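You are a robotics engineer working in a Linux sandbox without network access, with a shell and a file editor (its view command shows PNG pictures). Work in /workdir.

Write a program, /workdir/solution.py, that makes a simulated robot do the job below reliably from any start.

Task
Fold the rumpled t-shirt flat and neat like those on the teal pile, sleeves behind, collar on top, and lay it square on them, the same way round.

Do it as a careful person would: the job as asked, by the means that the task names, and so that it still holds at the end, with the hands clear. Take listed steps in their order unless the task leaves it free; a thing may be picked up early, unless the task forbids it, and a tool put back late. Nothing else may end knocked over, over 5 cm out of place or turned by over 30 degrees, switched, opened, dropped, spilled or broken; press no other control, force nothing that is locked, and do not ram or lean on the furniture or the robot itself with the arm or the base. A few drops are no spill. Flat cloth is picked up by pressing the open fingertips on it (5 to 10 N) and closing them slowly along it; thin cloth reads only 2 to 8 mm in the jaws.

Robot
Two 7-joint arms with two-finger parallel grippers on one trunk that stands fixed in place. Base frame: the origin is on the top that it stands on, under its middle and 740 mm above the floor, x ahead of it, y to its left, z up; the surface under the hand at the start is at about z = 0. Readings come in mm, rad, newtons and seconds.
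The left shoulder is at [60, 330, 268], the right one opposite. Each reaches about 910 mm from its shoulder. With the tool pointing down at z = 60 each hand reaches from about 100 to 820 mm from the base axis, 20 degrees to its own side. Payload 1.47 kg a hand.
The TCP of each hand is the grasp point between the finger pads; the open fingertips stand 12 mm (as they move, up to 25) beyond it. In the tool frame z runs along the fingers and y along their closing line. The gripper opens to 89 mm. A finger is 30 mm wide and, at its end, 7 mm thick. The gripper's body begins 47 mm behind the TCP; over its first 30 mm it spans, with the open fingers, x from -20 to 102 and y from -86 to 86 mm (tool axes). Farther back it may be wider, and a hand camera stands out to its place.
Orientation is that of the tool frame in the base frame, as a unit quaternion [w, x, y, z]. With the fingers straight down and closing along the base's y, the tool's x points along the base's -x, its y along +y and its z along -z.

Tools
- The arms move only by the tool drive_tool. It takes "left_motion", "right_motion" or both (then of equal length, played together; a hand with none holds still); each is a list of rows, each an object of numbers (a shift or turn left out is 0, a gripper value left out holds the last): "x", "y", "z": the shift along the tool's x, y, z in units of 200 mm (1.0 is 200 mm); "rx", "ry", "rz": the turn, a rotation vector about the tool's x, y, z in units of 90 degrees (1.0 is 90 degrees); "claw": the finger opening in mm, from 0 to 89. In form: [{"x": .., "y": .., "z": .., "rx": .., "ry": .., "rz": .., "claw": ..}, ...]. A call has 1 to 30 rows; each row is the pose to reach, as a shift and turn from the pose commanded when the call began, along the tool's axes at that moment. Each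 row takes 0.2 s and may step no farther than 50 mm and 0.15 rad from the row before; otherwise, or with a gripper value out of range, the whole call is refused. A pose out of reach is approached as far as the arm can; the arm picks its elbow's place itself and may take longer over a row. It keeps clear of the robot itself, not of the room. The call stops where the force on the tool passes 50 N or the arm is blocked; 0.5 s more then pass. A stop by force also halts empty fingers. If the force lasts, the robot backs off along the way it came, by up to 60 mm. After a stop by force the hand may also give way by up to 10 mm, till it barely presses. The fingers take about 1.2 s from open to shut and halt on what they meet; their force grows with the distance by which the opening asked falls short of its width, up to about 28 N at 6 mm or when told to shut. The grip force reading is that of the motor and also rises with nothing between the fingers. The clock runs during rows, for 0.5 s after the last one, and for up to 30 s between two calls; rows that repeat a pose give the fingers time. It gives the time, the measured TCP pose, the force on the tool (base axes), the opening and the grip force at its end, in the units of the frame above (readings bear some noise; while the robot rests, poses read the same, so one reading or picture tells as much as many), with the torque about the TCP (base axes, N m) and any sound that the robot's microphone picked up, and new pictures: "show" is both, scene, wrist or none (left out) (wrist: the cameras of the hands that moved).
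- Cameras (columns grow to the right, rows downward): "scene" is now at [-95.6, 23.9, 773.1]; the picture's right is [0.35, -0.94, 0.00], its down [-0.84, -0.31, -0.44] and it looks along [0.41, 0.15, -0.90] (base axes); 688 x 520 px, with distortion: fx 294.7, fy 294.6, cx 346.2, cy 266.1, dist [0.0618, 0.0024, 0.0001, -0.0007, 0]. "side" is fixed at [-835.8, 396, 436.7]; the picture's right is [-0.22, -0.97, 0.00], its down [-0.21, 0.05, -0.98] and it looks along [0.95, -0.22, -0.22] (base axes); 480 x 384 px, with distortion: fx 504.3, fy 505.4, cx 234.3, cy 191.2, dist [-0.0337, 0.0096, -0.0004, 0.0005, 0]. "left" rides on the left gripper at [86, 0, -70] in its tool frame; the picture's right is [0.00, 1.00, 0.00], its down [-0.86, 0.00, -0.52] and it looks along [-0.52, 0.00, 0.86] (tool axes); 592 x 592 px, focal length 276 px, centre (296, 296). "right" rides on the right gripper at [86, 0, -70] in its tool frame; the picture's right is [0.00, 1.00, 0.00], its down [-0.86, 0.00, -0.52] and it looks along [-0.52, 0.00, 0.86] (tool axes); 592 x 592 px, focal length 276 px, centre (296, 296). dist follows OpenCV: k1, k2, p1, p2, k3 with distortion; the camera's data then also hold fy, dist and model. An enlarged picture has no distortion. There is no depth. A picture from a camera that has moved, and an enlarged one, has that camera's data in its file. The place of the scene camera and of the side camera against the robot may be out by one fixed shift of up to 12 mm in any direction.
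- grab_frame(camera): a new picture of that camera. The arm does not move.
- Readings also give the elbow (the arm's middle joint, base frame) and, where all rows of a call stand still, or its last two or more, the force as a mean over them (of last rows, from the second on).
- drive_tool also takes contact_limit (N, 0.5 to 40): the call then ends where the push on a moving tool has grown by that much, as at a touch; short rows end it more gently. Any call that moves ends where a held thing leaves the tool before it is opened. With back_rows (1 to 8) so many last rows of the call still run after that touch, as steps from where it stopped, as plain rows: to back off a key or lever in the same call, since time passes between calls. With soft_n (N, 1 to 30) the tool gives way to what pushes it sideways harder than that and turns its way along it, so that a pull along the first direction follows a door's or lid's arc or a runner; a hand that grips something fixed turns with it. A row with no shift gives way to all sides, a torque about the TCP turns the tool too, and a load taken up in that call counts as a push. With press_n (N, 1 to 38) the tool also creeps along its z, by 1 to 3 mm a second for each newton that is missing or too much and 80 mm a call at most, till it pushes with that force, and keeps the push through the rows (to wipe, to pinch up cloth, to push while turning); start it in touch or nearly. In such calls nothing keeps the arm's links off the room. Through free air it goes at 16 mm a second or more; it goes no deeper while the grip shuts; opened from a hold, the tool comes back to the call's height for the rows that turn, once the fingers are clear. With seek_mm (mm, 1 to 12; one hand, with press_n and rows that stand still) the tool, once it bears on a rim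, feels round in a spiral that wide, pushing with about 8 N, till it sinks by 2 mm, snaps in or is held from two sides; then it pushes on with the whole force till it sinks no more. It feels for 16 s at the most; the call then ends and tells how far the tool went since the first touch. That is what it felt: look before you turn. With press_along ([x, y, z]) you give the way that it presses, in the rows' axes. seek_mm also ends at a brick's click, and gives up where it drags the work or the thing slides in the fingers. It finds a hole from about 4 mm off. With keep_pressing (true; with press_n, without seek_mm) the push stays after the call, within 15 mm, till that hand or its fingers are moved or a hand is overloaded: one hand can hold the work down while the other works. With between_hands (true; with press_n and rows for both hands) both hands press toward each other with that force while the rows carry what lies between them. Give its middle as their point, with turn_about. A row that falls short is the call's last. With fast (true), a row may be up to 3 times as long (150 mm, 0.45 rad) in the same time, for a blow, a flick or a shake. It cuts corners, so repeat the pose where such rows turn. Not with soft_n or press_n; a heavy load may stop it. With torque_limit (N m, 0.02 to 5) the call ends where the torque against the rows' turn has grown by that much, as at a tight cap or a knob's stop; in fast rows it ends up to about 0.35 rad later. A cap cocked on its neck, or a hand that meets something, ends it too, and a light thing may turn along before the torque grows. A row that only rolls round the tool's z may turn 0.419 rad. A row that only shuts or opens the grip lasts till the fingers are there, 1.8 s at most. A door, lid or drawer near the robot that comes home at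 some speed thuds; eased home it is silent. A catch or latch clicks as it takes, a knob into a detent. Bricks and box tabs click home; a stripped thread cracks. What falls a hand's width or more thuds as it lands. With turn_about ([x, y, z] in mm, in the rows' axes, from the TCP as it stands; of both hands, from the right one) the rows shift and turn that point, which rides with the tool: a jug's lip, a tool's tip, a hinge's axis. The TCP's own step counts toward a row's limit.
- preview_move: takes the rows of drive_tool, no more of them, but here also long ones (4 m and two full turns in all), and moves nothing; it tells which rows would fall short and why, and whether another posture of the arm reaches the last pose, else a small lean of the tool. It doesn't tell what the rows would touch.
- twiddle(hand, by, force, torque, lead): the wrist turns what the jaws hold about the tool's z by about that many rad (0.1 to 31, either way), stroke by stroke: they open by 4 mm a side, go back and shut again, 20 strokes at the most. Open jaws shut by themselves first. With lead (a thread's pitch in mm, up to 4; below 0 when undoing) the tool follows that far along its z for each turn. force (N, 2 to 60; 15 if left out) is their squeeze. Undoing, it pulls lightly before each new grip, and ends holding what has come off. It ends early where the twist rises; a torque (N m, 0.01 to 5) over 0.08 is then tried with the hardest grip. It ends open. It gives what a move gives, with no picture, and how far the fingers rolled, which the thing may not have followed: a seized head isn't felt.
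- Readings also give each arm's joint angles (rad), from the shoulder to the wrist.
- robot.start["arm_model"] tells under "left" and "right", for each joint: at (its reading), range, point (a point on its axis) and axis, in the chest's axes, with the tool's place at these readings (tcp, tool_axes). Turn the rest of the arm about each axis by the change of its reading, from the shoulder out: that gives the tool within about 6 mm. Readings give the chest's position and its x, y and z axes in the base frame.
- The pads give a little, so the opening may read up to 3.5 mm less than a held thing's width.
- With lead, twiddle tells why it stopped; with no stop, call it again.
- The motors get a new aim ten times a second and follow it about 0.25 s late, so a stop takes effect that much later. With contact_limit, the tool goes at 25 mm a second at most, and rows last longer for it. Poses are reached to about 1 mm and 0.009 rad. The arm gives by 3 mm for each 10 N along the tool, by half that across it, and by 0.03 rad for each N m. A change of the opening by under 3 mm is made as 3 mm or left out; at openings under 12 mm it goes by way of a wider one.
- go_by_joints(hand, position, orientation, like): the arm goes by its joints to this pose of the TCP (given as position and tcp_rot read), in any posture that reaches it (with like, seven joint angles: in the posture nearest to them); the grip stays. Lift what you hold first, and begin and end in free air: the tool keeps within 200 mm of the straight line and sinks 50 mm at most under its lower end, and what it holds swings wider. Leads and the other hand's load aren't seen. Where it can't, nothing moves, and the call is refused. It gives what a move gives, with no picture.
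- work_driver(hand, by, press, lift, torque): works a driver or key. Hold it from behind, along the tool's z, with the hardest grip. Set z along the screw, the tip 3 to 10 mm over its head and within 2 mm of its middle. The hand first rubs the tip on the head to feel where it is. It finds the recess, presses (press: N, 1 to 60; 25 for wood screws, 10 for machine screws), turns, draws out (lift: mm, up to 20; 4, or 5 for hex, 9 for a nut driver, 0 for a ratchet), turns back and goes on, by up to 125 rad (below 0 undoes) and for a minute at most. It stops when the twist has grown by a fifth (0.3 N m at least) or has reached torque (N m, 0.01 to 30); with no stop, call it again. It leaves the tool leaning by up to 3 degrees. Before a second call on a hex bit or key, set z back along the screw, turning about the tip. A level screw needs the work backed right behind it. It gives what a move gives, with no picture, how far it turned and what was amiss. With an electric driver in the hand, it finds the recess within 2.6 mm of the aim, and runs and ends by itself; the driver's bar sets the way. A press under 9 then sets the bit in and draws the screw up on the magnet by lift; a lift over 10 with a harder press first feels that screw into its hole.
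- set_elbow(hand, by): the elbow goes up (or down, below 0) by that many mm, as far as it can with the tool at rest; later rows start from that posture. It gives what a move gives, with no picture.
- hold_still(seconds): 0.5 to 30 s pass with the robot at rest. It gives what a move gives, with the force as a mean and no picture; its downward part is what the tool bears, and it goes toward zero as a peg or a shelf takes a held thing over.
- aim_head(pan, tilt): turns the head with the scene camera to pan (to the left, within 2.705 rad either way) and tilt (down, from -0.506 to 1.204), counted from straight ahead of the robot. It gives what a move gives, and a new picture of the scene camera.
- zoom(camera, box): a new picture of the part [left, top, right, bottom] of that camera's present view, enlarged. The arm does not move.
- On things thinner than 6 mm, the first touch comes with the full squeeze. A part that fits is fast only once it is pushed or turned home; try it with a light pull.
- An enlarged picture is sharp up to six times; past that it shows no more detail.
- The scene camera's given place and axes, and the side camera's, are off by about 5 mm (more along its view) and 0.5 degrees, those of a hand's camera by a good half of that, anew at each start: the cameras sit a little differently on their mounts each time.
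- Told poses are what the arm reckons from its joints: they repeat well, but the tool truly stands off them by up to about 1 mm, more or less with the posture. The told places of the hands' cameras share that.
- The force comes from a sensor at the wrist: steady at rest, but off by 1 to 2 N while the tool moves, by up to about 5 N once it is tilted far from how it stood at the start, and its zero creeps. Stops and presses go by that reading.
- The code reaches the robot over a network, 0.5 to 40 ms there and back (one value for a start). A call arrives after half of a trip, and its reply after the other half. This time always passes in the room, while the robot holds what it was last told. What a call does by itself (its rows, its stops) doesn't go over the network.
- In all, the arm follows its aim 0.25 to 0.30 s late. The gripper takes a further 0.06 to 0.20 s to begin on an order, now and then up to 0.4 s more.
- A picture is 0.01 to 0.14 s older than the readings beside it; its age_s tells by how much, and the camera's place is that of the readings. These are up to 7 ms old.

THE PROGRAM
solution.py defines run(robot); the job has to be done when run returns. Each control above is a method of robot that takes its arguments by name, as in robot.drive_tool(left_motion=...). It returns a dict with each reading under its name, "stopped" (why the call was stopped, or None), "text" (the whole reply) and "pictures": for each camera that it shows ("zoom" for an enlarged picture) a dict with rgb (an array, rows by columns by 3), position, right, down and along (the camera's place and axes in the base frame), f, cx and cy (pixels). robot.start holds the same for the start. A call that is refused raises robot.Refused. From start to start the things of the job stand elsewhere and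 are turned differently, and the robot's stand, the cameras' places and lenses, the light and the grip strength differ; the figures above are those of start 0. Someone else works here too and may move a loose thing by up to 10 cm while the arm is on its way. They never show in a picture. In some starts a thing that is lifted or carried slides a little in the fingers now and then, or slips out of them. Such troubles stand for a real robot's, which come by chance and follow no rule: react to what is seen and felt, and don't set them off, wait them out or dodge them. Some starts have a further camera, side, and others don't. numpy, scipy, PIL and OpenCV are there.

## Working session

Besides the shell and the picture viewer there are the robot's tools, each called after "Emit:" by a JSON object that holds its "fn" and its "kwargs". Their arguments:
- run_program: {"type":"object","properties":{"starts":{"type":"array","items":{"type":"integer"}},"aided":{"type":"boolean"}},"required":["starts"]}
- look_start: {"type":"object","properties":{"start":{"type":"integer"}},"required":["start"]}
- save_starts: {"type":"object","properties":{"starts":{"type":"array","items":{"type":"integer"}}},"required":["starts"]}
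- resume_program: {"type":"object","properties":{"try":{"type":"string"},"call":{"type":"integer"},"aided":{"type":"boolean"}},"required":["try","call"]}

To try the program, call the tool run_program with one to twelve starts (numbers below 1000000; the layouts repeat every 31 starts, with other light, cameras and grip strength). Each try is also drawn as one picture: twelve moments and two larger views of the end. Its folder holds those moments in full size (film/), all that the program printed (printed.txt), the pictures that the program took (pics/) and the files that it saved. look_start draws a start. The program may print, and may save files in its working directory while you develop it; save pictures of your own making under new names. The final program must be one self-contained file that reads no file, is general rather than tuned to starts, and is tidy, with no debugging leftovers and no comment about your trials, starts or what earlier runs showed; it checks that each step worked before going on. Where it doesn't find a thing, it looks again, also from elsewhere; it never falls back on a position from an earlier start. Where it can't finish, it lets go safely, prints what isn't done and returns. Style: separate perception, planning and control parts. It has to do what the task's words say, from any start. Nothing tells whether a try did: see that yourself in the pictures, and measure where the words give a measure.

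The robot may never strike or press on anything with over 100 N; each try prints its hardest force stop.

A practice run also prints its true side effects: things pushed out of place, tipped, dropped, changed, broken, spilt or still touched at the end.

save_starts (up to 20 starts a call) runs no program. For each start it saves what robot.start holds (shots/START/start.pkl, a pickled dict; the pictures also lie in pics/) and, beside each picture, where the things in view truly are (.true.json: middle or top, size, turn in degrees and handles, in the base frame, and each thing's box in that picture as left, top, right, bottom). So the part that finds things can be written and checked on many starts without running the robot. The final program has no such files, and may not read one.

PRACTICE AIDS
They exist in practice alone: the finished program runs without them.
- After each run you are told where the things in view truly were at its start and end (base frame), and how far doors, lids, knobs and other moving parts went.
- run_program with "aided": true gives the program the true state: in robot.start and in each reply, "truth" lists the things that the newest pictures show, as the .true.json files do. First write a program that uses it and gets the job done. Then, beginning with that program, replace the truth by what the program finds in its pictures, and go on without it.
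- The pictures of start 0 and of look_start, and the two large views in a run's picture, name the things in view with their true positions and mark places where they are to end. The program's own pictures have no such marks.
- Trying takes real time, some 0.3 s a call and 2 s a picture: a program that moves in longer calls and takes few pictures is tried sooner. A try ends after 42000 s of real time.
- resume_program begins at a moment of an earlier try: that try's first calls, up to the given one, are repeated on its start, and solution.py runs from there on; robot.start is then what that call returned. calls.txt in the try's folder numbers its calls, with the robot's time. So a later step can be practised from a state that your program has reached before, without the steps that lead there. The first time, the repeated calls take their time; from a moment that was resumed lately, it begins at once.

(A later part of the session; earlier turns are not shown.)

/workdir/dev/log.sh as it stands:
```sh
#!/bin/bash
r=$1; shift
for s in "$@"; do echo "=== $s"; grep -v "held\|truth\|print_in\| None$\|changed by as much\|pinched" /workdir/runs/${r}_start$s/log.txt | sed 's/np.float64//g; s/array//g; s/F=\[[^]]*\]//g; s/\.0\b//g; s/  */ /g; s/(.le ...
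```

```bash
cd /workdir; cat src/e_control.py; cat dev/overlay.py dev/x14.py
```

```text
# ========================================================================= control

HOLDING = 0.8       # least opening with cloth in the jaws
TWO_LAYERS = 5.3    # and with both layers of the halved shirt
PUSHING = 70        # opening for sliding the pile
STRETCH = 0.9       # newtons for each mm by which taut cloth is stretched


class Mishap(Exception):
    """A step did not go as planned; the next look decides how to go on."""


class Body:
    """Moves the robot and keeps its latest readings."""

    def __init__(self, robot, postures):
        self.robot, self.postures, self.now = robot, postures, dict(robot.start)
        self.head = np.array(robot.start["pictures"]["scene"]["position"])

    def call(self, tool, **arguments):
        try:
            reply = getattr(self.robot, tool)(**arguments)
        except self.robot.Refused as refusal:
            raise Mishap(f"{tool} was refused: {refusal}") from refusal
        self.now.update(reply)
        return reply

    def joints(self):
        return {h: np.array(self.now[h + "_joint angles"]) for h in HANDS}

    def pose(self, hand):
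        turn = Rotation.from_quat(np.roll(self.now[hand + "_tcp_rot"], -1))
        return np.array(self.now[hand + "_position"]), turn.as_matrix()

    def tip(self, hand):
        tcp, tool = self.pose(hand)
        return tcp + FINGERTIP * tool[:, 2]

    def holds(self, hand):
        return HOLDING < self.now[hand + "_opening"] < 20

    def picture(self, hand):
        return self.call("grab_frame", camera=hand)["pictures"][hand]

    def row(self, hand, pose, claw):
        tcp, tool = self.pose(hand)
        shift = tool.T @ (pose[0] - tcp) / 200
        turn = Rotation.from_matrix(tool.T @ pose[1]).as_rotvec() / (np.pi / 2)
        row = dict(zip(("x", "y", "z", "rx", "ry", "rz"), np.r_[shift, turn].tolist()))
        return row if claw is None else {**row, "claw": claw}

    def rows_through(self, goals, stride):
        starts = [{h: self.pose(h) for h in goals[0]}] + goals
        return [row for a, b in zip(starts, goals) for row in rows_between(a, b, stride)]

    def drive(self, goals, stride=47, claw=None, **options):
        """Move through the poses; returns why the robot stopped early, if it did."""
        rows = self.rows_through(goals, stride)
        motions = {h + "_motion": [self.row(h, row[h], claw) for row in rows[:30]] for h in goals[0]}
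        stopped = self.call("drive_tool", **motions, **options)["stopped"]
        return stopped if stopped or len(rows) <= 30 else self.drive(rows[30:], stride, claw, **options)

    def follow(self, goals, stride=47, claw=None):
        """Move through the poses with the elbows kept up, and make sure of arriving."""
        if all(norm(self.pose(h)[0] - tcp) < 2 and np.allclose(self.pose(h)[1], tool, atol=0.03)
               for goal in goals for h, (tcp, tool) in goal.items()):
            return
        rows = self.rows_through(goals, stride)
        while rows:
            count = self.postures.rows_till_sag(rows, self.joints())
            stopped = self.drive(rows[:count], stride, claw)
            if stopped or any(norm(self.pose(h)[0] - tcp) > 15 for h, (tcp, _) in rows[count - 1].items()):
                raise Mishap(stopped or "an arm fell short")
            for hand in goals[0]:
                if self.postures.sagged(hand, self.joints()[hand], 0.75):
                    self.call("set_elbow", hand=hand, by=150)
            rows = rows[count:]

    def shifted(self, shifts):
        return [{h: (self.pose(h)[0] + shift, self.pose(h)[1]) for h, shift in shifts.items()}]

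    def grip(self, hands, openings, **options):
        self.call("drive_tool", **{h + "_motion": [{"claw": float(w)} for w in openings] for h in hands}, **options)

    def assume(self, joints):
        """Take both empty hands to these postures."""
        swings = first_of(self.postures.swings(self.joints(), joints, gap) for gap in (SAFE_GAP - 5, 3))
        if swings is None:
            raise Mishap("the arms have no clear way")
        for hand, goal in swings:
            self.swing(hand, goal)

    def swing(self, hand, goal):
        """Go to a posture by the joints, or by rows along the same way if the robot finds none."""
        tcps, tools = self.postures.arms[hand].forward(np.linspace(self.joints()[hand], goal, 9)[1:])[:2]
        try:
            stopped = self.call("go_by_joints", hand=hand, position=tcps[-1].tolist(), like=goal.tolist(),
                                orientation=np.roll(Rotation.from_matrix(tools[-1]).as_quat(), 1).tolist())["stopped"]
        except Mishap:
            stopped = self.follow([{hand: pose} for pose in zip(tcps, tools)])
        if stopped:
            raise Mishap(stopped)

    def glance(self, point):
        """A picture from the head, turned toward a point."""
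        sight = point - self.head
        return self.call("aim_head", pan=np.radians(heading_of(sight)).item(),
                         tilt=min(np.arctan2(-sight[2], norm(sight[:2])).item(), 1.2))["pictures"]["scene"]

    def pinch(self, hands, opening, force=7):
        """Press the fingertips on the cloth and close them slowly along it."""
        self.grip(hands, [opening] * 7 + list(opening * vec(0.75, 0.5, 0.25, 0)), press_n=force)
        for _ in range(2):
            for hand in hands:
                if self.now[hand + "_opening"] > 12:
                    self.grip([hand], self.now[hand + "_opening"] * vec(0.5, 0), press_n=force)
        self.check_hold(hands)

    def take_both_layers(self, hands):
        """Pinch again, wider and harder, with each hand that has only the upper layer."""
        for opening in (56, 66):
            thin = [h for h in hands if self.now[h + "_opening"] < TWO_LAYERS]
            if thin:
                self.grip(thin, [opening])
                self.pinch(thin, opening, 10)

    def check_hold(self, hands):
        if not all(self.holds(h) for h in hands):
            raise Mishap("a hand has no cloth")

    def tauten(self, widest):
        """Move the hands apart till the cloth pulls, then ease it; returns their gap."""
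        line = self.tip("left") - self.tip("right")
        if widest > norm(line):
            self.drive(self.shifted({h: SIDE[h] * unit(line) * (widest - norm(line)) / 2 for h in HANDS}),
                       4.5, contact_limit=3)
        pull = np.mean([-SIDE[h] * unit(line) @ self.now[h + "_contact_force"] for h in HANDS])
        if pull > 1.5:
            self.follow(self.shifted({h: -SIDE[h] * unit(line) * (pull / STRETCH + 4) / 2 for h in HANDS}))
        return norm(self.tip("left") - self.tip("right"))

    def let_go(self):
        """Open the hands that are shut, low over the table if they can get there, and raise them."""
        hands = [h for h in HANDS if self.now[h + "_opening"] < 20]
        back = min(0, 360 - max([self.tip(h)[0] for h in hands], default=0))
        for height, pull in ((100, back), (100, 0), (200, 0)):
            down = self.shifted({h: vec(pull, 0, min(height - self.tip(h)[2], 0)) for h in hands})
            if any(self.holds(h) for h in hands) and self.postures.track(down, self.joints())[0]:
                self.drive(down)
                break
        if hands:
            self.grip(hands, [50])
        up = {h: vec(0, 0, 170 - self.tip(h)[2]) for h in HANDS if self.tip(h)[2] < 160}
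        if up:
            self.drive(self.shifted(up))


# ========================================================================= the job

ROUNDS = 38
LAST_REFOLDING = 20     # errands after which a shirt on the pile is left as it lies
MOST_MISSES = 7     # in a row, before the job is given up
MOST_LAYS = 3       # in a row, before the shirt is drawn out anew


class Job:
    """Looks, chooses the errand that brings the shirt nearest to done, and runs it."""

    def __init__(self, robot):
        self.postures = Postures(robot.start)
        self.body = Body(robot, self.postures)
        self.table = self.planner = self.place = self.home = None
        self.done, self.misses, self.faults, self.unchecked = [], 0, [], False

    def look(self, place):
        """A picture from above a place."""
        found = plan_look(self.postures, place[:2] + 25 * min(self.misses, 2) * toward(130 * self.misses))
        if found is None:
            raise Mishap("there is no pose to look from")
        hand, joints = found
        self.body.assume(joints)
        if self.body.now[hand + "_opening"] < 80:
            self.body.grip([hand], [89])
        return self.body.picture(hand)

    def sweep(self):
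        """Pictures of the table from more and more places."""
        for place in ((340, 330), (340, -330)):
            yield self.look(place)
        for place in ((300, 0), (260, 560), (260, -560), (450, 200), (450, -200)):
            if self.table is None or sample(self.table, place):
                yield self.look(place)

    def survey(self):
        """Find the table and the pile."""
        pictures = []
        for picture in self.sweep():
            pictures.append(picture)
            if len(pictures) > 1:
                self.table = find_table(View(pictures, 0))
                pile = first_of(find_pile([p]) for p in pictures[::-1])
                if pile and self.table is not None and self.measure_pile(pile.origin):
                    return
        raise Mishap("the pile was not found")

    def measure_pile(self, place):
        """Take the pile's place from straight above; returns whether it was found."""
        pile = find_pile([self.look(place)])
        if pile and norm(pile.origin - place) > 40:
            pile = find_pile([self.look(pile.origin)])
        if pile:
            self.planner = Planner(self.postures, self.table, pile)
        return pile is not None

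    def find_shirt(self):
        """The loose shirt seen from above, or None if it is not on the table."""
        def spot(pictures):
            if View(pictures, PILE_TOP - 5).bare(pile_points(self.planner.pile, -25)):
                self.survey()
            return Shirt.find(pictures, self.table, self.planner.pile)

        first = [] if self.place is None else [self.look(self.place)]
        for picture in itertools.chain(first, self.sweep()):
            shirt, pictures = spot([picture]), [picture]
            if shirt and norm(shirt.middle - picture["position"][:2]) > 150:
                pictures = [self.look(shirt.middle)]
                shirt = spot(pictures)
            if shirt and len(shirt.hidden()) > 0.05 * len(shirt.outline.points):
                shirt = spot(pictures + [self.look(shirt.hidden().mean(0))])
            if shirt:
                return shirt
        return None

    def just_did(self, name):
        return bool(self.done) and self.done[-1].name == name

    def lays_in_a_row(self):
        return len(list(itertools.takewhile(lambda errand: errand.name == "lay", self.done[::-1])))

    def options(self, shirt):
        """The errands that would help, best first; None for those that can't be planned."""
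        planner, last = self.planner, self.done[-1] if self.done else None
        if last and last.collar and self.misses < 3:
            yield from self.next_steps(shirt, last)
        # Both hands reach a hem that lands toward the middle, so other tips are drawn away from there.
        way = planner.open_side
        if shirt.area > HALF_OPEN and not self.just_did("halve") and self.misses < 2:
            shoulders, hem = shirt.shoulders(), shirt.hem()
            for places in (shoulders, hem):
                if places is not None and self.lays_in_a_row() < MOST_LAYS:
                    yield planner.lay(places, places is hem)
            if hem is not None:
                yield planner.draw_out(*shirt.inward(shirt.outline.nearest(hem[0]), 18), -way)
        if self.just_did("draw out"):
            ends = np.array([shirt.inward(end, 18 + 8 * self.misses)[0] for end in shirt.ends()])
            way = -np.sign((last.landing[1].centre - last.landing[0].centre)[1])
            if norm(ends[0] - ends[1]) > 335 and self.misses < 2:
                yield planner.spread(ends)
        tips = shirt.tips(last and last.held_line())
        for k in range(len(tips)):
            yield planner.draw_out(*shirt.inward(tips[(k + self.misses) % len(tips)], 18), way)

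    def next_steps(self, shirt, last):
        """The errands that follow on a shirt which was laid out open or halved."""
        heading = last.landing[0].heading + 90 * last.collar
        if last.name == "halve":
            pack = shirt.pack(heading)
            if pack and self.measure_pile(self.planner.pile.origin):
                yield self.planner.stack(pack) or self.planner.turn(pack)
            return
        body = shirt.body(heading) if shirt.area > HALF_OPEN else None
        fold = body and shirt.fold_line(body)
        if fold:
            yield self.planner.halve(fold, self.planner.stack) or self.planner.halve(fold, self.planner.turn)
        elif body and self.lays_in_a_row() < MOST_LAYS + 2:
            by_hem = last.collar > 0
            places = shirt.end_places(body, -last.collar, HEM_SPAN if by_hem else SHOULDER_SPAN)
            yield None if places is None else self.planner.lay(places, by_hem)

    def adjust(self, errand):
        """Draw the hanging shirt taut, and fit the landing to how it hangs."""
        body, hang = self.body, ()
        gap = body.tauten(errand.widest)
        body.check_hold(HANDS)
        if errand.name == "lay":
            left, right = body.tip("left"), body.tip("right")
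            hang = hanging(body.glance((left + right) / 2 - (0, 0, 200)), left, right)
        errand = self.planner.resettle(errand, gap, body.joints(), *hang)
        if errand is None:
            raise Mishap("there is no way to lay the shirt down")
        return errand

    def carry_out(self, errand, shirt):
        body, hands = self.body, errand.hands
        above, near, down, lift, hover = errand.plan.legs[:5]
        body.assume(errand.plan.first)
        if shirt and View([body.picture(h) for h in hands], 4).bare(shirt.core):
            raise Mishap("the shirt has been moved")
        body.follow(above + near + down, 40, errand.opening)
        body.pinch(hands, errand.opening)
        if errand.name == "stack":
            body.take_both_layers(hands)
        body.follow(lift + hover)
        body.check_hold(hands)
        if errand.widest:
            errand = self.adjust(errand)
        self.place = (errand.landing[0].centre + errand.landing[-3].centre)[:2] / 2
        *lay, withdraw, rise = errand.plan.legs[-len(errand.landing):]
        for leg in lay:
            body.follow(leg, 28 if errand.name in ("halve", "stack") else 40)
            body.check_hold(hands)
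        body.grip(hands, [28 if errand.name == "stack" else 40])
        self.done.append(errand)
        self.unchecked = errand.name == "stack"
        body.follow(withdraw + rise, 30)

    def slide_pile(self, start, end):
        for plan in self.planner.pushes(start, end):
            self.body.assume(plan.first)
            self.body.follow(sum(plan.legs, []), 20, PUSHING)

    def fetch_pile(self):
        """Slide the pile to where both hands reach it."""
        pile, berth = self.planner.pile, self.planner.berth
        self.home = self.home or pile
        self.slide_pile(pile.origin, berth.origin)
        if not self.measure_pile(berth.origin):
            self.survey()

    def restore_pile(self):
        """Slide the pile back if it was fetched; returns whether it is in its place."""
        if self.home is None:
            return True
        between = (self.home.origin + self.planner.pile.origin) / 2
        cells = Stack(self.look(between), between).cells
        if cells is None:
            raise Mishap("the pile is not to be seen")
        if norm(cells.mean(0) - self.home.origin) < 22:
            return True
        self.slide_pile(cells.mean(0), self.home.origin)
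        return False

    def inspect(self):
        """Look at the shirt on the pile; returns whether it is to stay as it lies."""
        pile = self.planner.pile
        self.faults, self.unchecked = Stack(self.look(pile.origin), pile.origin).faults(pile), False
        if self.faults and len(self.done) <= LAST_REFOLDING:
            print("The shirt has to be folded again:", " and ".join(self.faults))
            return False
        return True

    def advance(self):
        """Take the next step; returns whether the folding is over."""
        if self.planner is None:
            self.survey()
        if self.unchecked:
            return self.inspect()
        shirt = None if self.just_did("stack") and not self.misses else self.find_shirt()
        if shirt and not self.planner.sides and not self.planner.reserved[shirt.region].any():
            self.fetch_pile()
            return False
        errand = first_of(self.options(shirt)) if shirt else self.planner.take_off()
        if errand is None:
            raise Mishap("no way was found to take hold of the shirt")
        self.carry_out(errand, shirt)
        self.misses = 0
        return False

    def persist(self, step, tries):
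        """Repeat a step till it reports success; returns whether it did."""
        self.misses = 0
        for _ in range(tries):
            try:
                if step():
                    return True
            except Mishap as mishap:
                print("A step went wrong:", mishap)
                self.misses += 1
                with contextlib.suppress(Mishap):
                    self.body.let_go()
                if self.misses == MOST_MISSES:
                    break
        return False


def run(robot):
    job = Job(robot)
    if not job.persist(job.advance, ROUNDS):
        print("Not done: the shirt does not lie folded on the pile.")
    elif job.faults:
        print("Not done: the shirt is not neat;", " and ".join(job.faults))
    else:
        print("The shirt lies folded on the pile.")
    if not job.persist(job.restore_pile, 4):
        print("Not done: the pile is not back in its place.")



# ---- development overlay
import os, pickle, time
DEV = dict(t0=time.time(), n=0, truth=None, hook=None, calls=0, legs=0)
try:
    START = int(os.path.basename(os.getcwd()).split('start')[1].split('_')[0])
except Exception:
    START = -1
_print = print
def print(*a):
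    head = f"[{DEV.get('t', 0):.0f}s/{time.time() - DEV['t0']:.0f}/#{DEV['calls']}]"
    if START >= 0:
        with open('log.txt', 'a') as f: _print(head, *a, file=f)
    else: _print(head, *a, flush=True)
def keep(tag, pic, **more):
    DEV['n'] += 1
    if START >= 0 or DEV.get('dir'):
        name = f"{DEV.get('dir', '.')}/{DEV['n']:03d}_{tag.replace(' ', '')}"
        cv2.imwrite(name + '.png', pic['rgb'][..., ::-1])
        pickle.dump(dict(pic={k: v for k, v in pic.items() if k != 'rgb'}, truth=DEV['truth'], **more), open(name + '.pkl', 'wb'))
_call = Body.call
def call(self, tool, **k):
    DEV['calls'] += 1
    r = _call(self, tool, **k); DEV['t'] = r.get('t', DEV.get('t', 0))
    if r.get('truth'): DEV['truth'] = r['truth']
    if r.get('stopped'): print('   stopped:', r['stopped'])
    for line in r.get('text', '').split('\n'):
        if tool != 'set_elbow' and any(w in line for w in ('reach', 'sound', 'slid', 'thud')): print('   !', line[:200])
    return r
Body.call = call
def state(b, tag):
    print('  ', tag, *[f"{h[0]}: {b.tip(h).round()} z={b.pose(h)[1][:, 2].round(2)} o={b.now[h + '_opening']} F={b.now[h + '_contact_force']}" for h in HANDS])
def true_shirt():
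    return next((t for t in DEV['truth'] or [] if t['name'] == 'teal t-shirt'), None)
def scene(job, tag, at):
    b = job.body
    if DEV['hook']: return DEV['hook'](tag)
    d = np.array(at, float) - (-100, 0, 780); pan, tilt = np.arctan2(d[1], d[0] + 60), min(1.2, np.arctan2(-d[2], norm(d[:2])))
    if abs(pan - b.now['head pan, tilt'][0]) + abs(tilt - b.now['head pan, tilt'][1]) > 0.35: b.call('aim_head', pan=float(pan), tilt=float(tilt))
    keep(tag + '_scene', b.call('zoom', camera='scene', box=[140, 105, 548, 415])['pictures']['zoom'])
_look = Job.look
def look(self, place):
    p = _look(self, place); pile = self.planner and self.planner.pile; e = self.done[-1] if self.done else None
    keep('look', p, pile=pile and (pile.origin, pile.heading), last=e.name if e else 'start', heading=e and e.landing[0].heading + 90 * e.collar); return p
Job.look = look
_mp = Job.measure_pile
def measure_pile(self, place):
    r = _mp(self, place)
    print('pile', r and (self.planner.pile.origin.round(1), round(self.planner.pile.heading, 1), self.planner.sides), [(t['centre'], t['yaw'] + 90) for t in DEV['truth'] or [] if t['name'].startswith('folded')])
    return r
Job.measure_pile = measure_pile
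def brief(x):
    return (x.origin.round().tolist(), round(float(x.heading))) if isinstance(x, Frame) else (None if x is None else np.round(x).tolist())
def logged(name):
    f = getattr(Shirt, name)
    def g(self, *a):
        r = f(self, *a); print('     ', name, brief(r)); return r
    setattr(Shirt, name, g)
for _n in ('shoulders', 'hem', 'body', 'fold_line', 'end_places', 'pack', 'print_in'): logged(_n)
_options = Job.options
def options(self, shirt):
    if shirt:
        e = shirt.ends(); t = true_shirt()
        print(f"shirt (picture {DEV['n']}) at {shirt.middle.round()} area {len(shirt.cells) * 4 / 100:.0f} seen {shirt.outline.seen.mean():.2f} len {norm(e[0] - e[1]):.0f}")
        if START >= 0:
            with open('states.txt', 'a') as f: f.write(f"{DEV['n']}\n")
        if t: print('      truth', {k: t[k] for k in ('own_corners', 'neck', 'top_z')})
    for e in _options(self, shirt):
        if e is None: print('   an option has no plan')
        yield e
Job.options = options
_co = Job.carry_out
def carry_out(self, e, shirt):
    print('ERRAND', e.name, e.collar, e.hands, 'pinch', e.pinch.centre.round(), round(e.pinch.heading), round(e.pinch.gap), 'landing', e.landing[0].centre.round(), e.landing[-3].centre.round(), round(e.landing[0].heading), e.plan.flips)
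    DEV.update(job=self, errand=e, legs=0)
    _co(self, e, shirt)
Job.carry_out = carry_out
_pinch = Body.pinch
def pinch(self, hands, opening, force=7):
    try: _pinch(self, hands, opening, force)
    finally:
        state(self, 'pinched'); DEV['legs'] = 1
        if DEV['hook']: DEV['hook']('pinched')
        elif DEV['errand'].name in ('stack',):
            for h in hands: keep('pinched_' + h, self.picture(h))
Body.pinch = pinch
_ch = Body.check_hold
def check_hold(self, hands):
    if DEV['legs']:
        DEV['legs'] += 1; e = DEV['errand']; state(self, 'held')
        if DEV['hook'] or e.name == 'stack' or (e.name == 'halve' and DEV['legs'] in (3, 6)):
            scene(DEV['job'], e.name, raised(e.landing[0].centre, 170))
            if e.name == 'stack' and not DEV['hook']: keep('held', self.picture(hands[0]))
    _ch(self, hands)
Body.check_hold = check_hold
_sf = Stack.faults
def faults(self, pile):
    r = _sf(self, pile); t = true_shirt(); print('STACKED', r, t)
    if self.cells is not None: print('   seen extent', pile.local(self.cells).min(0).round(), pile.local(self.cells).max(0).round(), 'prints', [pile.local(c.mean(0)).round() for c in self.view.prints()])
    if t: print('   local corners', pile.local(np.array(t.get('corners', [[0, 0]]))).round().tolist(), 'neck', pile.local(np.array(t['neck'])).round(), 'own', pile.local(np.array(t['own_corners'])).round().tolist())
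    scene(DEV['job'], 'final', raised(pile.origin, 50))
    if not DEV['hook']:
        b = DEV['job'].body
        for h in HANDS: keep('final_' + h, b.picture(h))
    return r
Stack.faults = faults
_hanging = hanging
def hanging(picture, left, right):
    r = _hanging(picture, left, right); print('      hanging', r); keep('hang', picture, left=left, right=right); return r
_adj = Job.adjust
def adjust(self, e):
    e = _adj(self, e); print('      fitted', e.landing[0].centre.round(), e.landing[-3].centre.round(), round(e.landing[0].heading), round(e.landing[0].gap)); return e
Job.adjust = adjust
_slide = Job.slide_pile
def slide_pile(self, a, b):
    print('SLIDE', a.round(), b.round()); _slide(self, a, b); state(self.body, 'slid')
Job.slide_pile = slide_pile


# ---- experiment 14
ROUNDS = 14
_pack = Shirt.pack
def pack(self, heading):
    r = _pack(self, heading); fold = straight_line(self.outline.facing(heading + 180), 120)
    if fold is None: print('      no fold edge'); return r
    frame = Frame(fold.origin, heading + wrap(2 * (fold.heading - 90 - heading)) / 2)
    middle, cells = self.print_in(frame), frame.local(self.cells)
    if middle is None: return r
    length = cells[np.abs(cells[:, 1] - middle[1]) < 70, 0].max()
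    pack = Frame(frame.world((length / 2, middle[1])), frame.heading); t = true_shirt()
    print(f'      PACK {brief(pack)} length {length:.0f} print {middle[0]:.0f}', t and ('neck', brief(pack.local(np.array(t['neck']))), 'own', brief(pack.local(np.array(t['own_corners'])))))
    return r
Shirt.pack = pack
ROUNDS = 13
_inspect = Job.inspect
def inspect(self):
    r = _inspect(self)
    if r:
        try:
            b, pile = self.body, self.planner.pile
            spots = [pile.world(s) for s in ((-85, 68), (-85, -68), (65, -68), (65, 68), (-10, 0))]
            plan = first_of(self.planner.can([Stop(raised(s, z), hd, 0, (-30, 0, 30), (-24, 0, 24)) for s in spots for z in (100, 55, 100)], (h,))
                            for h in sorted(HANDS, key=lambda h: -SIDE[h] * pile.origin[1]) for hd in (0, 90, 45, -45))
            if plan:
                h, = plan.flips; b.assume(plan.first); b.grip([h], [0]); out = []
                for k in range(5):
                    b.follow(plan.legs[3 * k]); z = []
                    for limit in (2,):
                        b.drive(b.shifted({h: vec(0, 0, 46 - b.tip(h)[2])}), 3, contact_limit=limit); z.append(round(b.tip(h)[2]))
                    out.append(z); b.drive(b.shifted({h: vec(0, 0, 100 - b.tip(h)[2])}))
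                print('PROBED', out); b.drive(b.shifted({h: vec(0, 0, 80)}))
                Stack(self.look(pile.origin), pile.origin).faults(pile)
        except Mishap as m: print('probe', m)
    return r
Job.inspect = inspect
```

```bash
cd /workdir; dev/log.sh 016 62 50 56 135 47
```

```text
=== 62
[36s#17] pile (([243.3, -53.8]), (6.3), [('left', 1), ('right', 1), ('right', -1)]) [([239, -53, 31], 6), ([241, -58, 10], 3)]
[55s#26] pic6 area 356 seen 0.98 len 267
[55s#26] ERRAND draw out 0 ('left',) pinch [294. 72. 0.] -85 0 landing [ 482. -260. 550.] [482. 235. 25.] -135 
[92s#43] pic7 area 493 seen 1.00 len 427
[92s#43] an option has no plan
[92s#43] ERRAND draw out 0 ('left',) pinch [ 399. -114. 0.] -173 0 landing [482. 280. 550.] [ 482. -215. 25.] -135 
[131s#58] pic8 area 587 seen 1.00 len 511
[131s#58] ERRAND spread 0  pinch [453. 5. 0.] 98 475 landing [539. 363. 320.] [254. 363. 25.] 90 
[155s#66] fitted [539. 363. 320.] [254. 363. 25.] 90 525
[176s#78] pic9 area 926 seen 0.99 len 522
[176s#78] shoulders [[310, 571], [473, 379]]
[176s#78] an option has no plan
[176s#78] ERRAND draw out 0 ('left',) pinch [493. 256. 0.] -36 0 landing [ 482. -260. 550.] [482. 235. 25.] -90 
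[214s#92] pic10 area 564 seen 1.00 len 423
[214s#92] ERRAND spread 0  pinch [468. 71. 0.] 85 388 landing [539. 363. 320.] [254. 363. 25.] 90 
[237s#101] fitted [539. 363. 320.] [254. 363. 25.] 90 459
[258s#112] pic11 area 748 seen 1.00 len 500
[258s#112] shoulders [[300, 555], [415, 336]]
[258s#112] ERRAND lay 1  pinch [357. 445. 0.] 118 247 landing [579. 285. 417.] [197. 285. 25.] 90 
[274s#121] ! right hand out of reach, approached as far as the arm can: row 6 (row 6: the arm is stretched; short by 0 mm and 0 rad)
[295s#127] hanging (np.int64(398), np.True_)
[295s#127] fitted [580. 285. 418.] [197. 285. 25.] 90 266
[326s#141] pic14 area 1363 seen 1.00 len 507
[326s#141] body ([426, 270], 177)
[326s#141] fold_line ([337, 281], 177)
[326s#141] ERRAND halve 1  pinch [337. 281. 0.] 87 245 landing [199. 285. 265.] [411. 285. 12.] 90 
[358s#154] fitted [199. 285. 265.] [411. 285. 12.] 90 269
[379s#165] pic17 area 760 seen 1.00 len 400
[379s#165] pack ([320, 290], 181)
[379s#165] PACK ([320, 290], 181) length 231 print 87 ('neck', [100, 14], 'own', [[94, 157], [67, -141], [-15, -177], [24, 183]])
[390s#171] pile (([243.4, -53.2]), (6), [('left', 1), ('right', 1), ('right', -1)]) [([239, -53, 31], 6), ([241, -58, 10], 3)]
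[390s#171] ERRAND stack 0  pinch [347. 200. 0.] 1 140 landing [209. 26. 422.] [210. 16. 56.] 186 
[468s#238] STACKED [] 
[468s#238] seen extent [-116. -105.] [119. 92.] prints [([-23., 2.])]
[468s#238] local corners [[97, -83], [85, 90], [-109, 85], [-95, -95]] neck [102. 13.] own [[91, 11], [70, -23], [2, 41], [-17, -56]]
[510s#257] PROBED [[51], [51], [51], [51], [52]]
[518s#261] STACKED [] 
[518s#261] seen extent [-116. -106.] [118. 93.] prints [([-23., 3.])]
[518s#261] local corners [[98, -84], [88, 92], [-110, 86], [-94, -105]] neck [103. 15.] own [[91, 11], [70, -23], [2, 41], [-17, -55]]
[518s#264] The shirt lies folded on the pile.
=== 50
[21s#8] pile (([ 279.5, -253. ]), (6.9), [('left', 1), ('right', 1)]) [([275, -250, 31], 6), ([277, -254, 10], 4)]
[36s#14] pic5 area 351 seen 1.00 len 268
[36s#14] ERRAND draw out 0 ('left',) pinch [205. 126. 0.] 99 0 landing [ 311. -103. 550.] [311. 392. 25.] 90 
[69s#31] pic6 area 496 seen 1.00 len 410
[69s#31] ERRAND spread 0  pinch [308. 214. 0.] 90 375 landing [539. 167. 320.] [254. 167. 25.] 90 
[98s#40] fitted [539. 167. 320.] [254. 167. 25.] 90 423
[118s#51] pic7 area 733 seen 1.00 len 456
[118s#51] ERRAND draw out 0 ('left',) pinch [440. 179. 0.] -3 0 landing [ 311. -103. 550.] [311. 392. 25.] -90 
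[152s#66] pic8 area 574 seen 1.00 len 447
[152s#66] ERRAND spread 0  pinch [260. 225. 0.] 76 413 landing [539. 167. 320.] [254. 167. 25.] 90 
[178s#75] fitted [539. 167. 320.] [254. 167. 25.] 90 495
[197s#88] pic9 area 897 seen 1.00 len 476
[197s#88] shoulders [[293, 351], [469, 182]]
[197s#88] hem [[502, 70], [437, 254]]
[197s#88] ERRAND lay 1  pinch [381. 267. 0.] 136 244 landing [579. 88. 417.] [197. 88. 25.] 90 
[229s#100] hanging (np.int64(366), np.False_)
[229s#100] fitted [548. 88. 386.] [197. 88. 25.] 90 262
[253s#117] pic11 area 1103 seen 1.00 len 488
[253s#117] body ([389, 83], 179)
[253s#117] end_places [[505, -54], [495, 218]]
[253s#117] ERRAND lay -1  pinch [500. 82. 0.] 92 272 landing [542. 152. 432.] [159. 49. 25.] 105 
[277s#128] hanging (np.int64(390), np.True_)
[277s#128] fitted [521. 146. 410.] [159. 49. 25.] 105 295
[296s#139] pic13 area 1171 seen 1.00 len 488
[296s#139] body ([259, 82], 15)
[296s#139] fold_line ([293, 91], 15)
[296s#139] ERRAND halve -1  pinch [293. 91. 0.] 105 245 landing [442. 108. 265.] [230. 108. 12.] 90 
[318s#150] fitted [442. 108. 265.] [230. 108. 12.] 90 263
[335s#164] pic16 area 755 seen 1.00 len 432
[335s#164] pack ([321, 110], 0)
[335s#164] PACK ([321, 110], 0) length 230 print 102 ('neck', [103, -7], 'own', [[30, 154], [50, -142], [7, -207], [9, 188]])
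[341s#167] pile (([ 279.2, -253.5]), (7.2), [('left', 1), ('right', 1)]) [([275, -250, 31], 6), ([277, -254, 10], 4)]
[341s#167] ERRAND stack 0  pinch [295. 200. 0.] 0 140 landing [ 243. -175. 422.] [ 244. -185. 56.] 7 
[403s#211] STACKED [] 
[403s#211] seen extent [-123. -105.] [111. 88.] prints [([-10., -8.])]
[403s#211] local corners [[94, -98], [91, 88], [-102, 87], [-111, -90]] neck [ 99. -20.] own [[75, 20], [59, -17], [-13, 20], [40, -39]]
[444s#231] PROBED [[52], [57], [51], [51], [53]]
[451s#235] STACKED [] 
[451s#235] seen extent [-121. -105.] [111. 90.] prints [([-10., -9.])]
[451s#235] local corners [[94, -97], [93, 91], [-103, 88], [-113, -90]] neck [ 99. -20.] own [[75, 20], [59, -17], [-13, 18], [40, -40]]
[451s#238] The shirt lies folded on the pile.
=== 56
[20s#10] pile (([270.8, 211.6]), (-149.4), [('left', 1), ('right', 1)]) [([272, 210, 31], 210), ([269, 221, 10], 208)]
[35s#17] pic5 area 337 seen 1.00 len 264
[35s#17] ERRAND draw out 0 ('right',) pinch [ 374. -236. 0.] -61 0 landing [422. 107. 550.] [ 253. -359. 25.] -110 
[66s#30] pic6 area 507 seen 1.00 len 429
[66s#30] ERRAND spread 0  pinch [ 292. -185. 0.] 75 393 landing [ 520. -245. 320.] [ 235. -245. 25.] 90 
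[93s#40] fitted [ 520. -245. 320.] [ 235. -245. 25.] 90 471
[115s#53] pic7 area 879 seen 1.00 len 489
[115s#53] hem [[433, -154], [198, -41]]
[115s#53] ERRAND lay -1  pinch [316. -98. 0.] 154 261 landing [ 535. -167. 432.] [ 178. -167. 25.] 90 
[144s#65] hanging (np.int64(398), np.True_)
[144s#65] fitted [ 561. -167. 418.] [ 178. -167. 25.] 90 280
[163s#74] pic9 area 1172 seen 0.81 len 470
[163s#74] body ([275, -173], -3)
[163s#74] fold_line ([334, -174], -3)
[163s#74] ERRAND halve -1  pinch [ 334. -174. 0.] 87 245 landing [ 442. -147. 265.] [ 230. -147. 12.] 90 
[182s#84] fitted [ 461. -128. 265.] [ 249. -128. 12.] 90 264
[210s#105] pic12 area 721 seen 1.00 len 430
[210s#105] pack ([342, -127], 1)
[210s#105] PACK ([342, -127], 1) length 221 print 86 ('neck', [94, -5], 'own', [[62, 151], [45, -117], [36, -212], [-2, 182]])
[222s#111] pile (([270.6, 214.3]), (-149.4), [('left', 1), ('right', 1)]) [([272, 210, 31], 210), ([269, 221, 10], 208)]
[222s#111] ERRAND stack 0  pinch [314. -38. 0.] 181 140 landing [335. 157. 422.] [330. 166. 56.] 31 
[292s#166] STACKED [] 
[292s#166] seen extent [-116. -97.] [107. 86.] prints [([-25., -5.])]
[292s#166] local corners [[90, -97], [82, 88], [-111, 81], [-108, -53]] neck [ 97. -13.] own [[78, 19], [85, 7], [17, 16], [14, -32]]
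[336s#194] PROBED [[51], [50], [54], [48], [56]]
[344s#199] STACKED [] 
[344s#199] seen extent [-114. -97.] [107. 86.] prints [([-26., -6.])]
[344s#199] local corners [[91, -97], [82, 88], [-112, 83], [-106, -65]] neck [100. -13.] own [[77, 17], [85, 7], [17, 16], [14, -33]]
[344s#202] The shirt lies folded on the pile.
=== 135
[27s#10] pile (([193.7, 498.6]), (174.9), []) [([195, 499, 31], 174), ([197, 512, 10], 172)]
[41s#17] SLIDE [194. 499.] [280. 390.]
[68s#27] slid l: [294. 538. 180.] z=[-0.03 -0.4 -0.91] o=69.9 r: [ 380. -399. 385.] z=[-0. -0. -1.] o=88.8 
[76s#30] pile (([291.4, 386.7]), (-179.7), [('right', 1)]) [([292, 389, 31], 180), ([281, 395, 10], 176)]
[94s#36] pic8 area 355 seen 1.00 len 270
[94s#36] ERRAND draw out 0 ('right',) pinch [333. 7. 0.] -73 0 landing [311. 241. 550.] [ 311. -254. 25.] -90 
[126s#49] pic9 area 502 seen 0.99 len 431
[126s#49] ERRAND spread 0  pinch [311. -55. 0.] 92 397 landing [520. -29. 320.] [235. -29. 25.] 90 
[153s#59] fitted [520. -29. 320.] [235. -29. 25.] 90 457
[168s#68] pic10 area 811 seen 1.00 len 469
[168s#68] hem [[431, 63], [206, 184]]
[168s#68] ERRAND lay -1  pinch [319. 123. 0.] 152 255 landing [535. 10. 432.] [178. 10. 25.] 90 
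[196s#80] hanging (np.int64(390), np.True_)
[196s#80] fitted [553. 10. 410.] [178. 10. 25.] 90 283
[226s#98] pic13 area 1183 seen 0.83 len 469
[226s#98] body ([257, 17], 1)
[226s#98] fold_line ([324, 21], 1)
[226s#98] ERRAND halve -1  pinch [324. 21. 0.] 91 245 landing [409. 89. 265.] [259. -61. 12.] 135 
[271s#107] fitted [409. 89. 265.] [259. -61. 12.] 135 271
[286s#118] pic16 area 737 seen 0.98 len 416
[286s#118] pack ([318, 7], 43)
[286s#118] PACK ([318, 7], 43) length 228 print 92 ('neck', [92, 7], 'own', [[61, 132], [41, -149], [10, -203], [-31, 171]])
[291s#121] pile (([291.8, 387.8]), (179.7), [('right', 1)]) [([292, 389, 31], 180), ([281, 395, 10], 176)]
[291s#121] ERRAND halve 1  pinch [242. -65. 0.] -47 245 landing [218. 10. 265.] [430. 10. 12.] 90 
[360s#145] fitted [218. 10. 265.] [430. 10. 12.] 90 257
[376s#156] pic20 area 744 seen 0.99 len 405
[376s#156] pack ([339, 9], 178)
[376s#156] PACK ([339, 9], 178) length 226 print 86 ('neck', [90, -4], 'own', [[78, 117], [43, -145], [7, -190], [-21, 170]])
[380s#159] pile (([291.9, 387.1]), (-180), [('right', 1)]) [([292, 389, 31], 180), ([281, 395, 10], 176)]
[380s#159] ERRAND stack 0  pinch [362. -82. 0.] -2 140 landing [318. 305. 422.] [318. 315. 56.] 0 
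[435s#201] STACKED [] 
[435s#201] seen extent [-126. -87.] [112. 97.] prints [([-26., -2.])]
[435s#201] local corners [[104, -82], [83, 99], [-115, 77], [-117, -64]] neck [93. 2.] own [[91, 68], [69, 9], [30, 41], [-3, -35]]
[478s#225] PROBED [[52], [52], [52], [57], [57]]
[486s#229] STACKED [] 
[486s#229] seen extent [-122. -87.] [112. 95.] prints [([-26., -4.])]
[486s#229] local corners [[104, -85], [87, 95], [-115, 78], [-118, -71]] neck [93. 1.] own [[90, 63], [69, 8], [30, 41], [-4, -35]]
[486s#232] The shirt lies folded on the pile.
[494s#234] SLIDE [299. 386.] [194. 499.]
[520s#241] slid l: [363. 498. 180.] z=[-0.4 0. -0.92] o=69.2 r: [ 380. -399. 385.] z=[-0. -0. -1.] o=28.3 
=== 47
[23s#12] pile (([259.4, 116.3]), (-149.1), [('left', 1), ('right', 1), ('right', -1)]) [([259, 118, 31], 210), ([257, 129, 10], 208)]
[39s#20] pic5 area 354 seen 0.97 len 256
[39s#20] ERRAND draw out 0 ('right',) pinch [ 376. -209. 0.] -56 0 landing [422. 8. 550.] [ 253. -457. 25.] -110 
[69s#33] pic6 area 563 seen 1.00 len 446
[69s#33] ERRAND spread 0  pinch [ 315. -251. 0.] 76 412 landing [ 520. -343. 320.] [ 235. -343. 25.] 90 
[107s#46] fitted [ 520. -343. 320.] [ 235. -343. 25.] 90 498
[128s#56] pic7 area 883 seen 0.99 len 482
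[128s#56] hem [[423, -242], [203, -151]]
[128s#56] ERRAND lay -1  pinch [ 313. -196. 0.] 157 238 landing [ 535. -245. 432.] [ 178. -245. 25.] 90 
[160s#67] hanging (np.int64(418), np.True_)
[160s#67] fitted [ 581. -245. 438.] [ 178. -245. 25.] 90 265
[181s#77] pic9 area 1325 seen 0.73 len 528
[181s#77] body ([257, -242], -2)
[181s#77] fold_line ([338, -241], -2)
[181s#77] ERRAND halve -1  pinch [ 338. -241. 0.] 88 245 landing [ 386. -225. 265.] [280. -41. 12.] 30 
[207s#87] fitted [ 442. -265. 265.] [ 230. -265. 12.] 90 270
[234s#103] pic12 area 753 seen 1.00 len 408
[234s#103] pack ([319, -263], -1)
[234s#103] PACK ([319, -263], -1) length 236 print 94 ('neck', [102, -3], 'own', [[48, 126], [26, -146], [2, -194], [-15, 168]])
[243s#109] pile (([259.5, 115.7]), (-148.8), [('left', 1), ('right', 1), ('right', -1)]) [([259, 118, 31], 210), ([257, 129, 10], 208)]
[243s#109] ERRAND stack 0  pinch [ 295. -172. 0.] 179 140 landing [324. 59. 422.] [319. 68. 56.] 31 
[305s#158] STACKED [] 
[305s#158] seen extent [-126. -104.] [116. 94.] prints [([-20., -2.])]
[305s#158] local corners [[98, -95], [81, 89], [-107, 82], [-102, -73]] neck [102. -8.] own [[71, 37], [73, 10], [19, 16], [13, -32]]
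[345s#182] PROBED [[51], [52], [52], [50], [54]]
[350s#186] STACKED [] 
[350s#186] seen extent [-126. -104.] [115. 94.] prints [([-21., -3.])]
[350s#186] local corners [[98, -96], [82, 89], [-108, 84], [-102, -73]] neck [102. -10.] own [[72, 35], [73, 10], [19, 16], [12, -30]]
[350s#189] The shirt lies folded on the pile.
```

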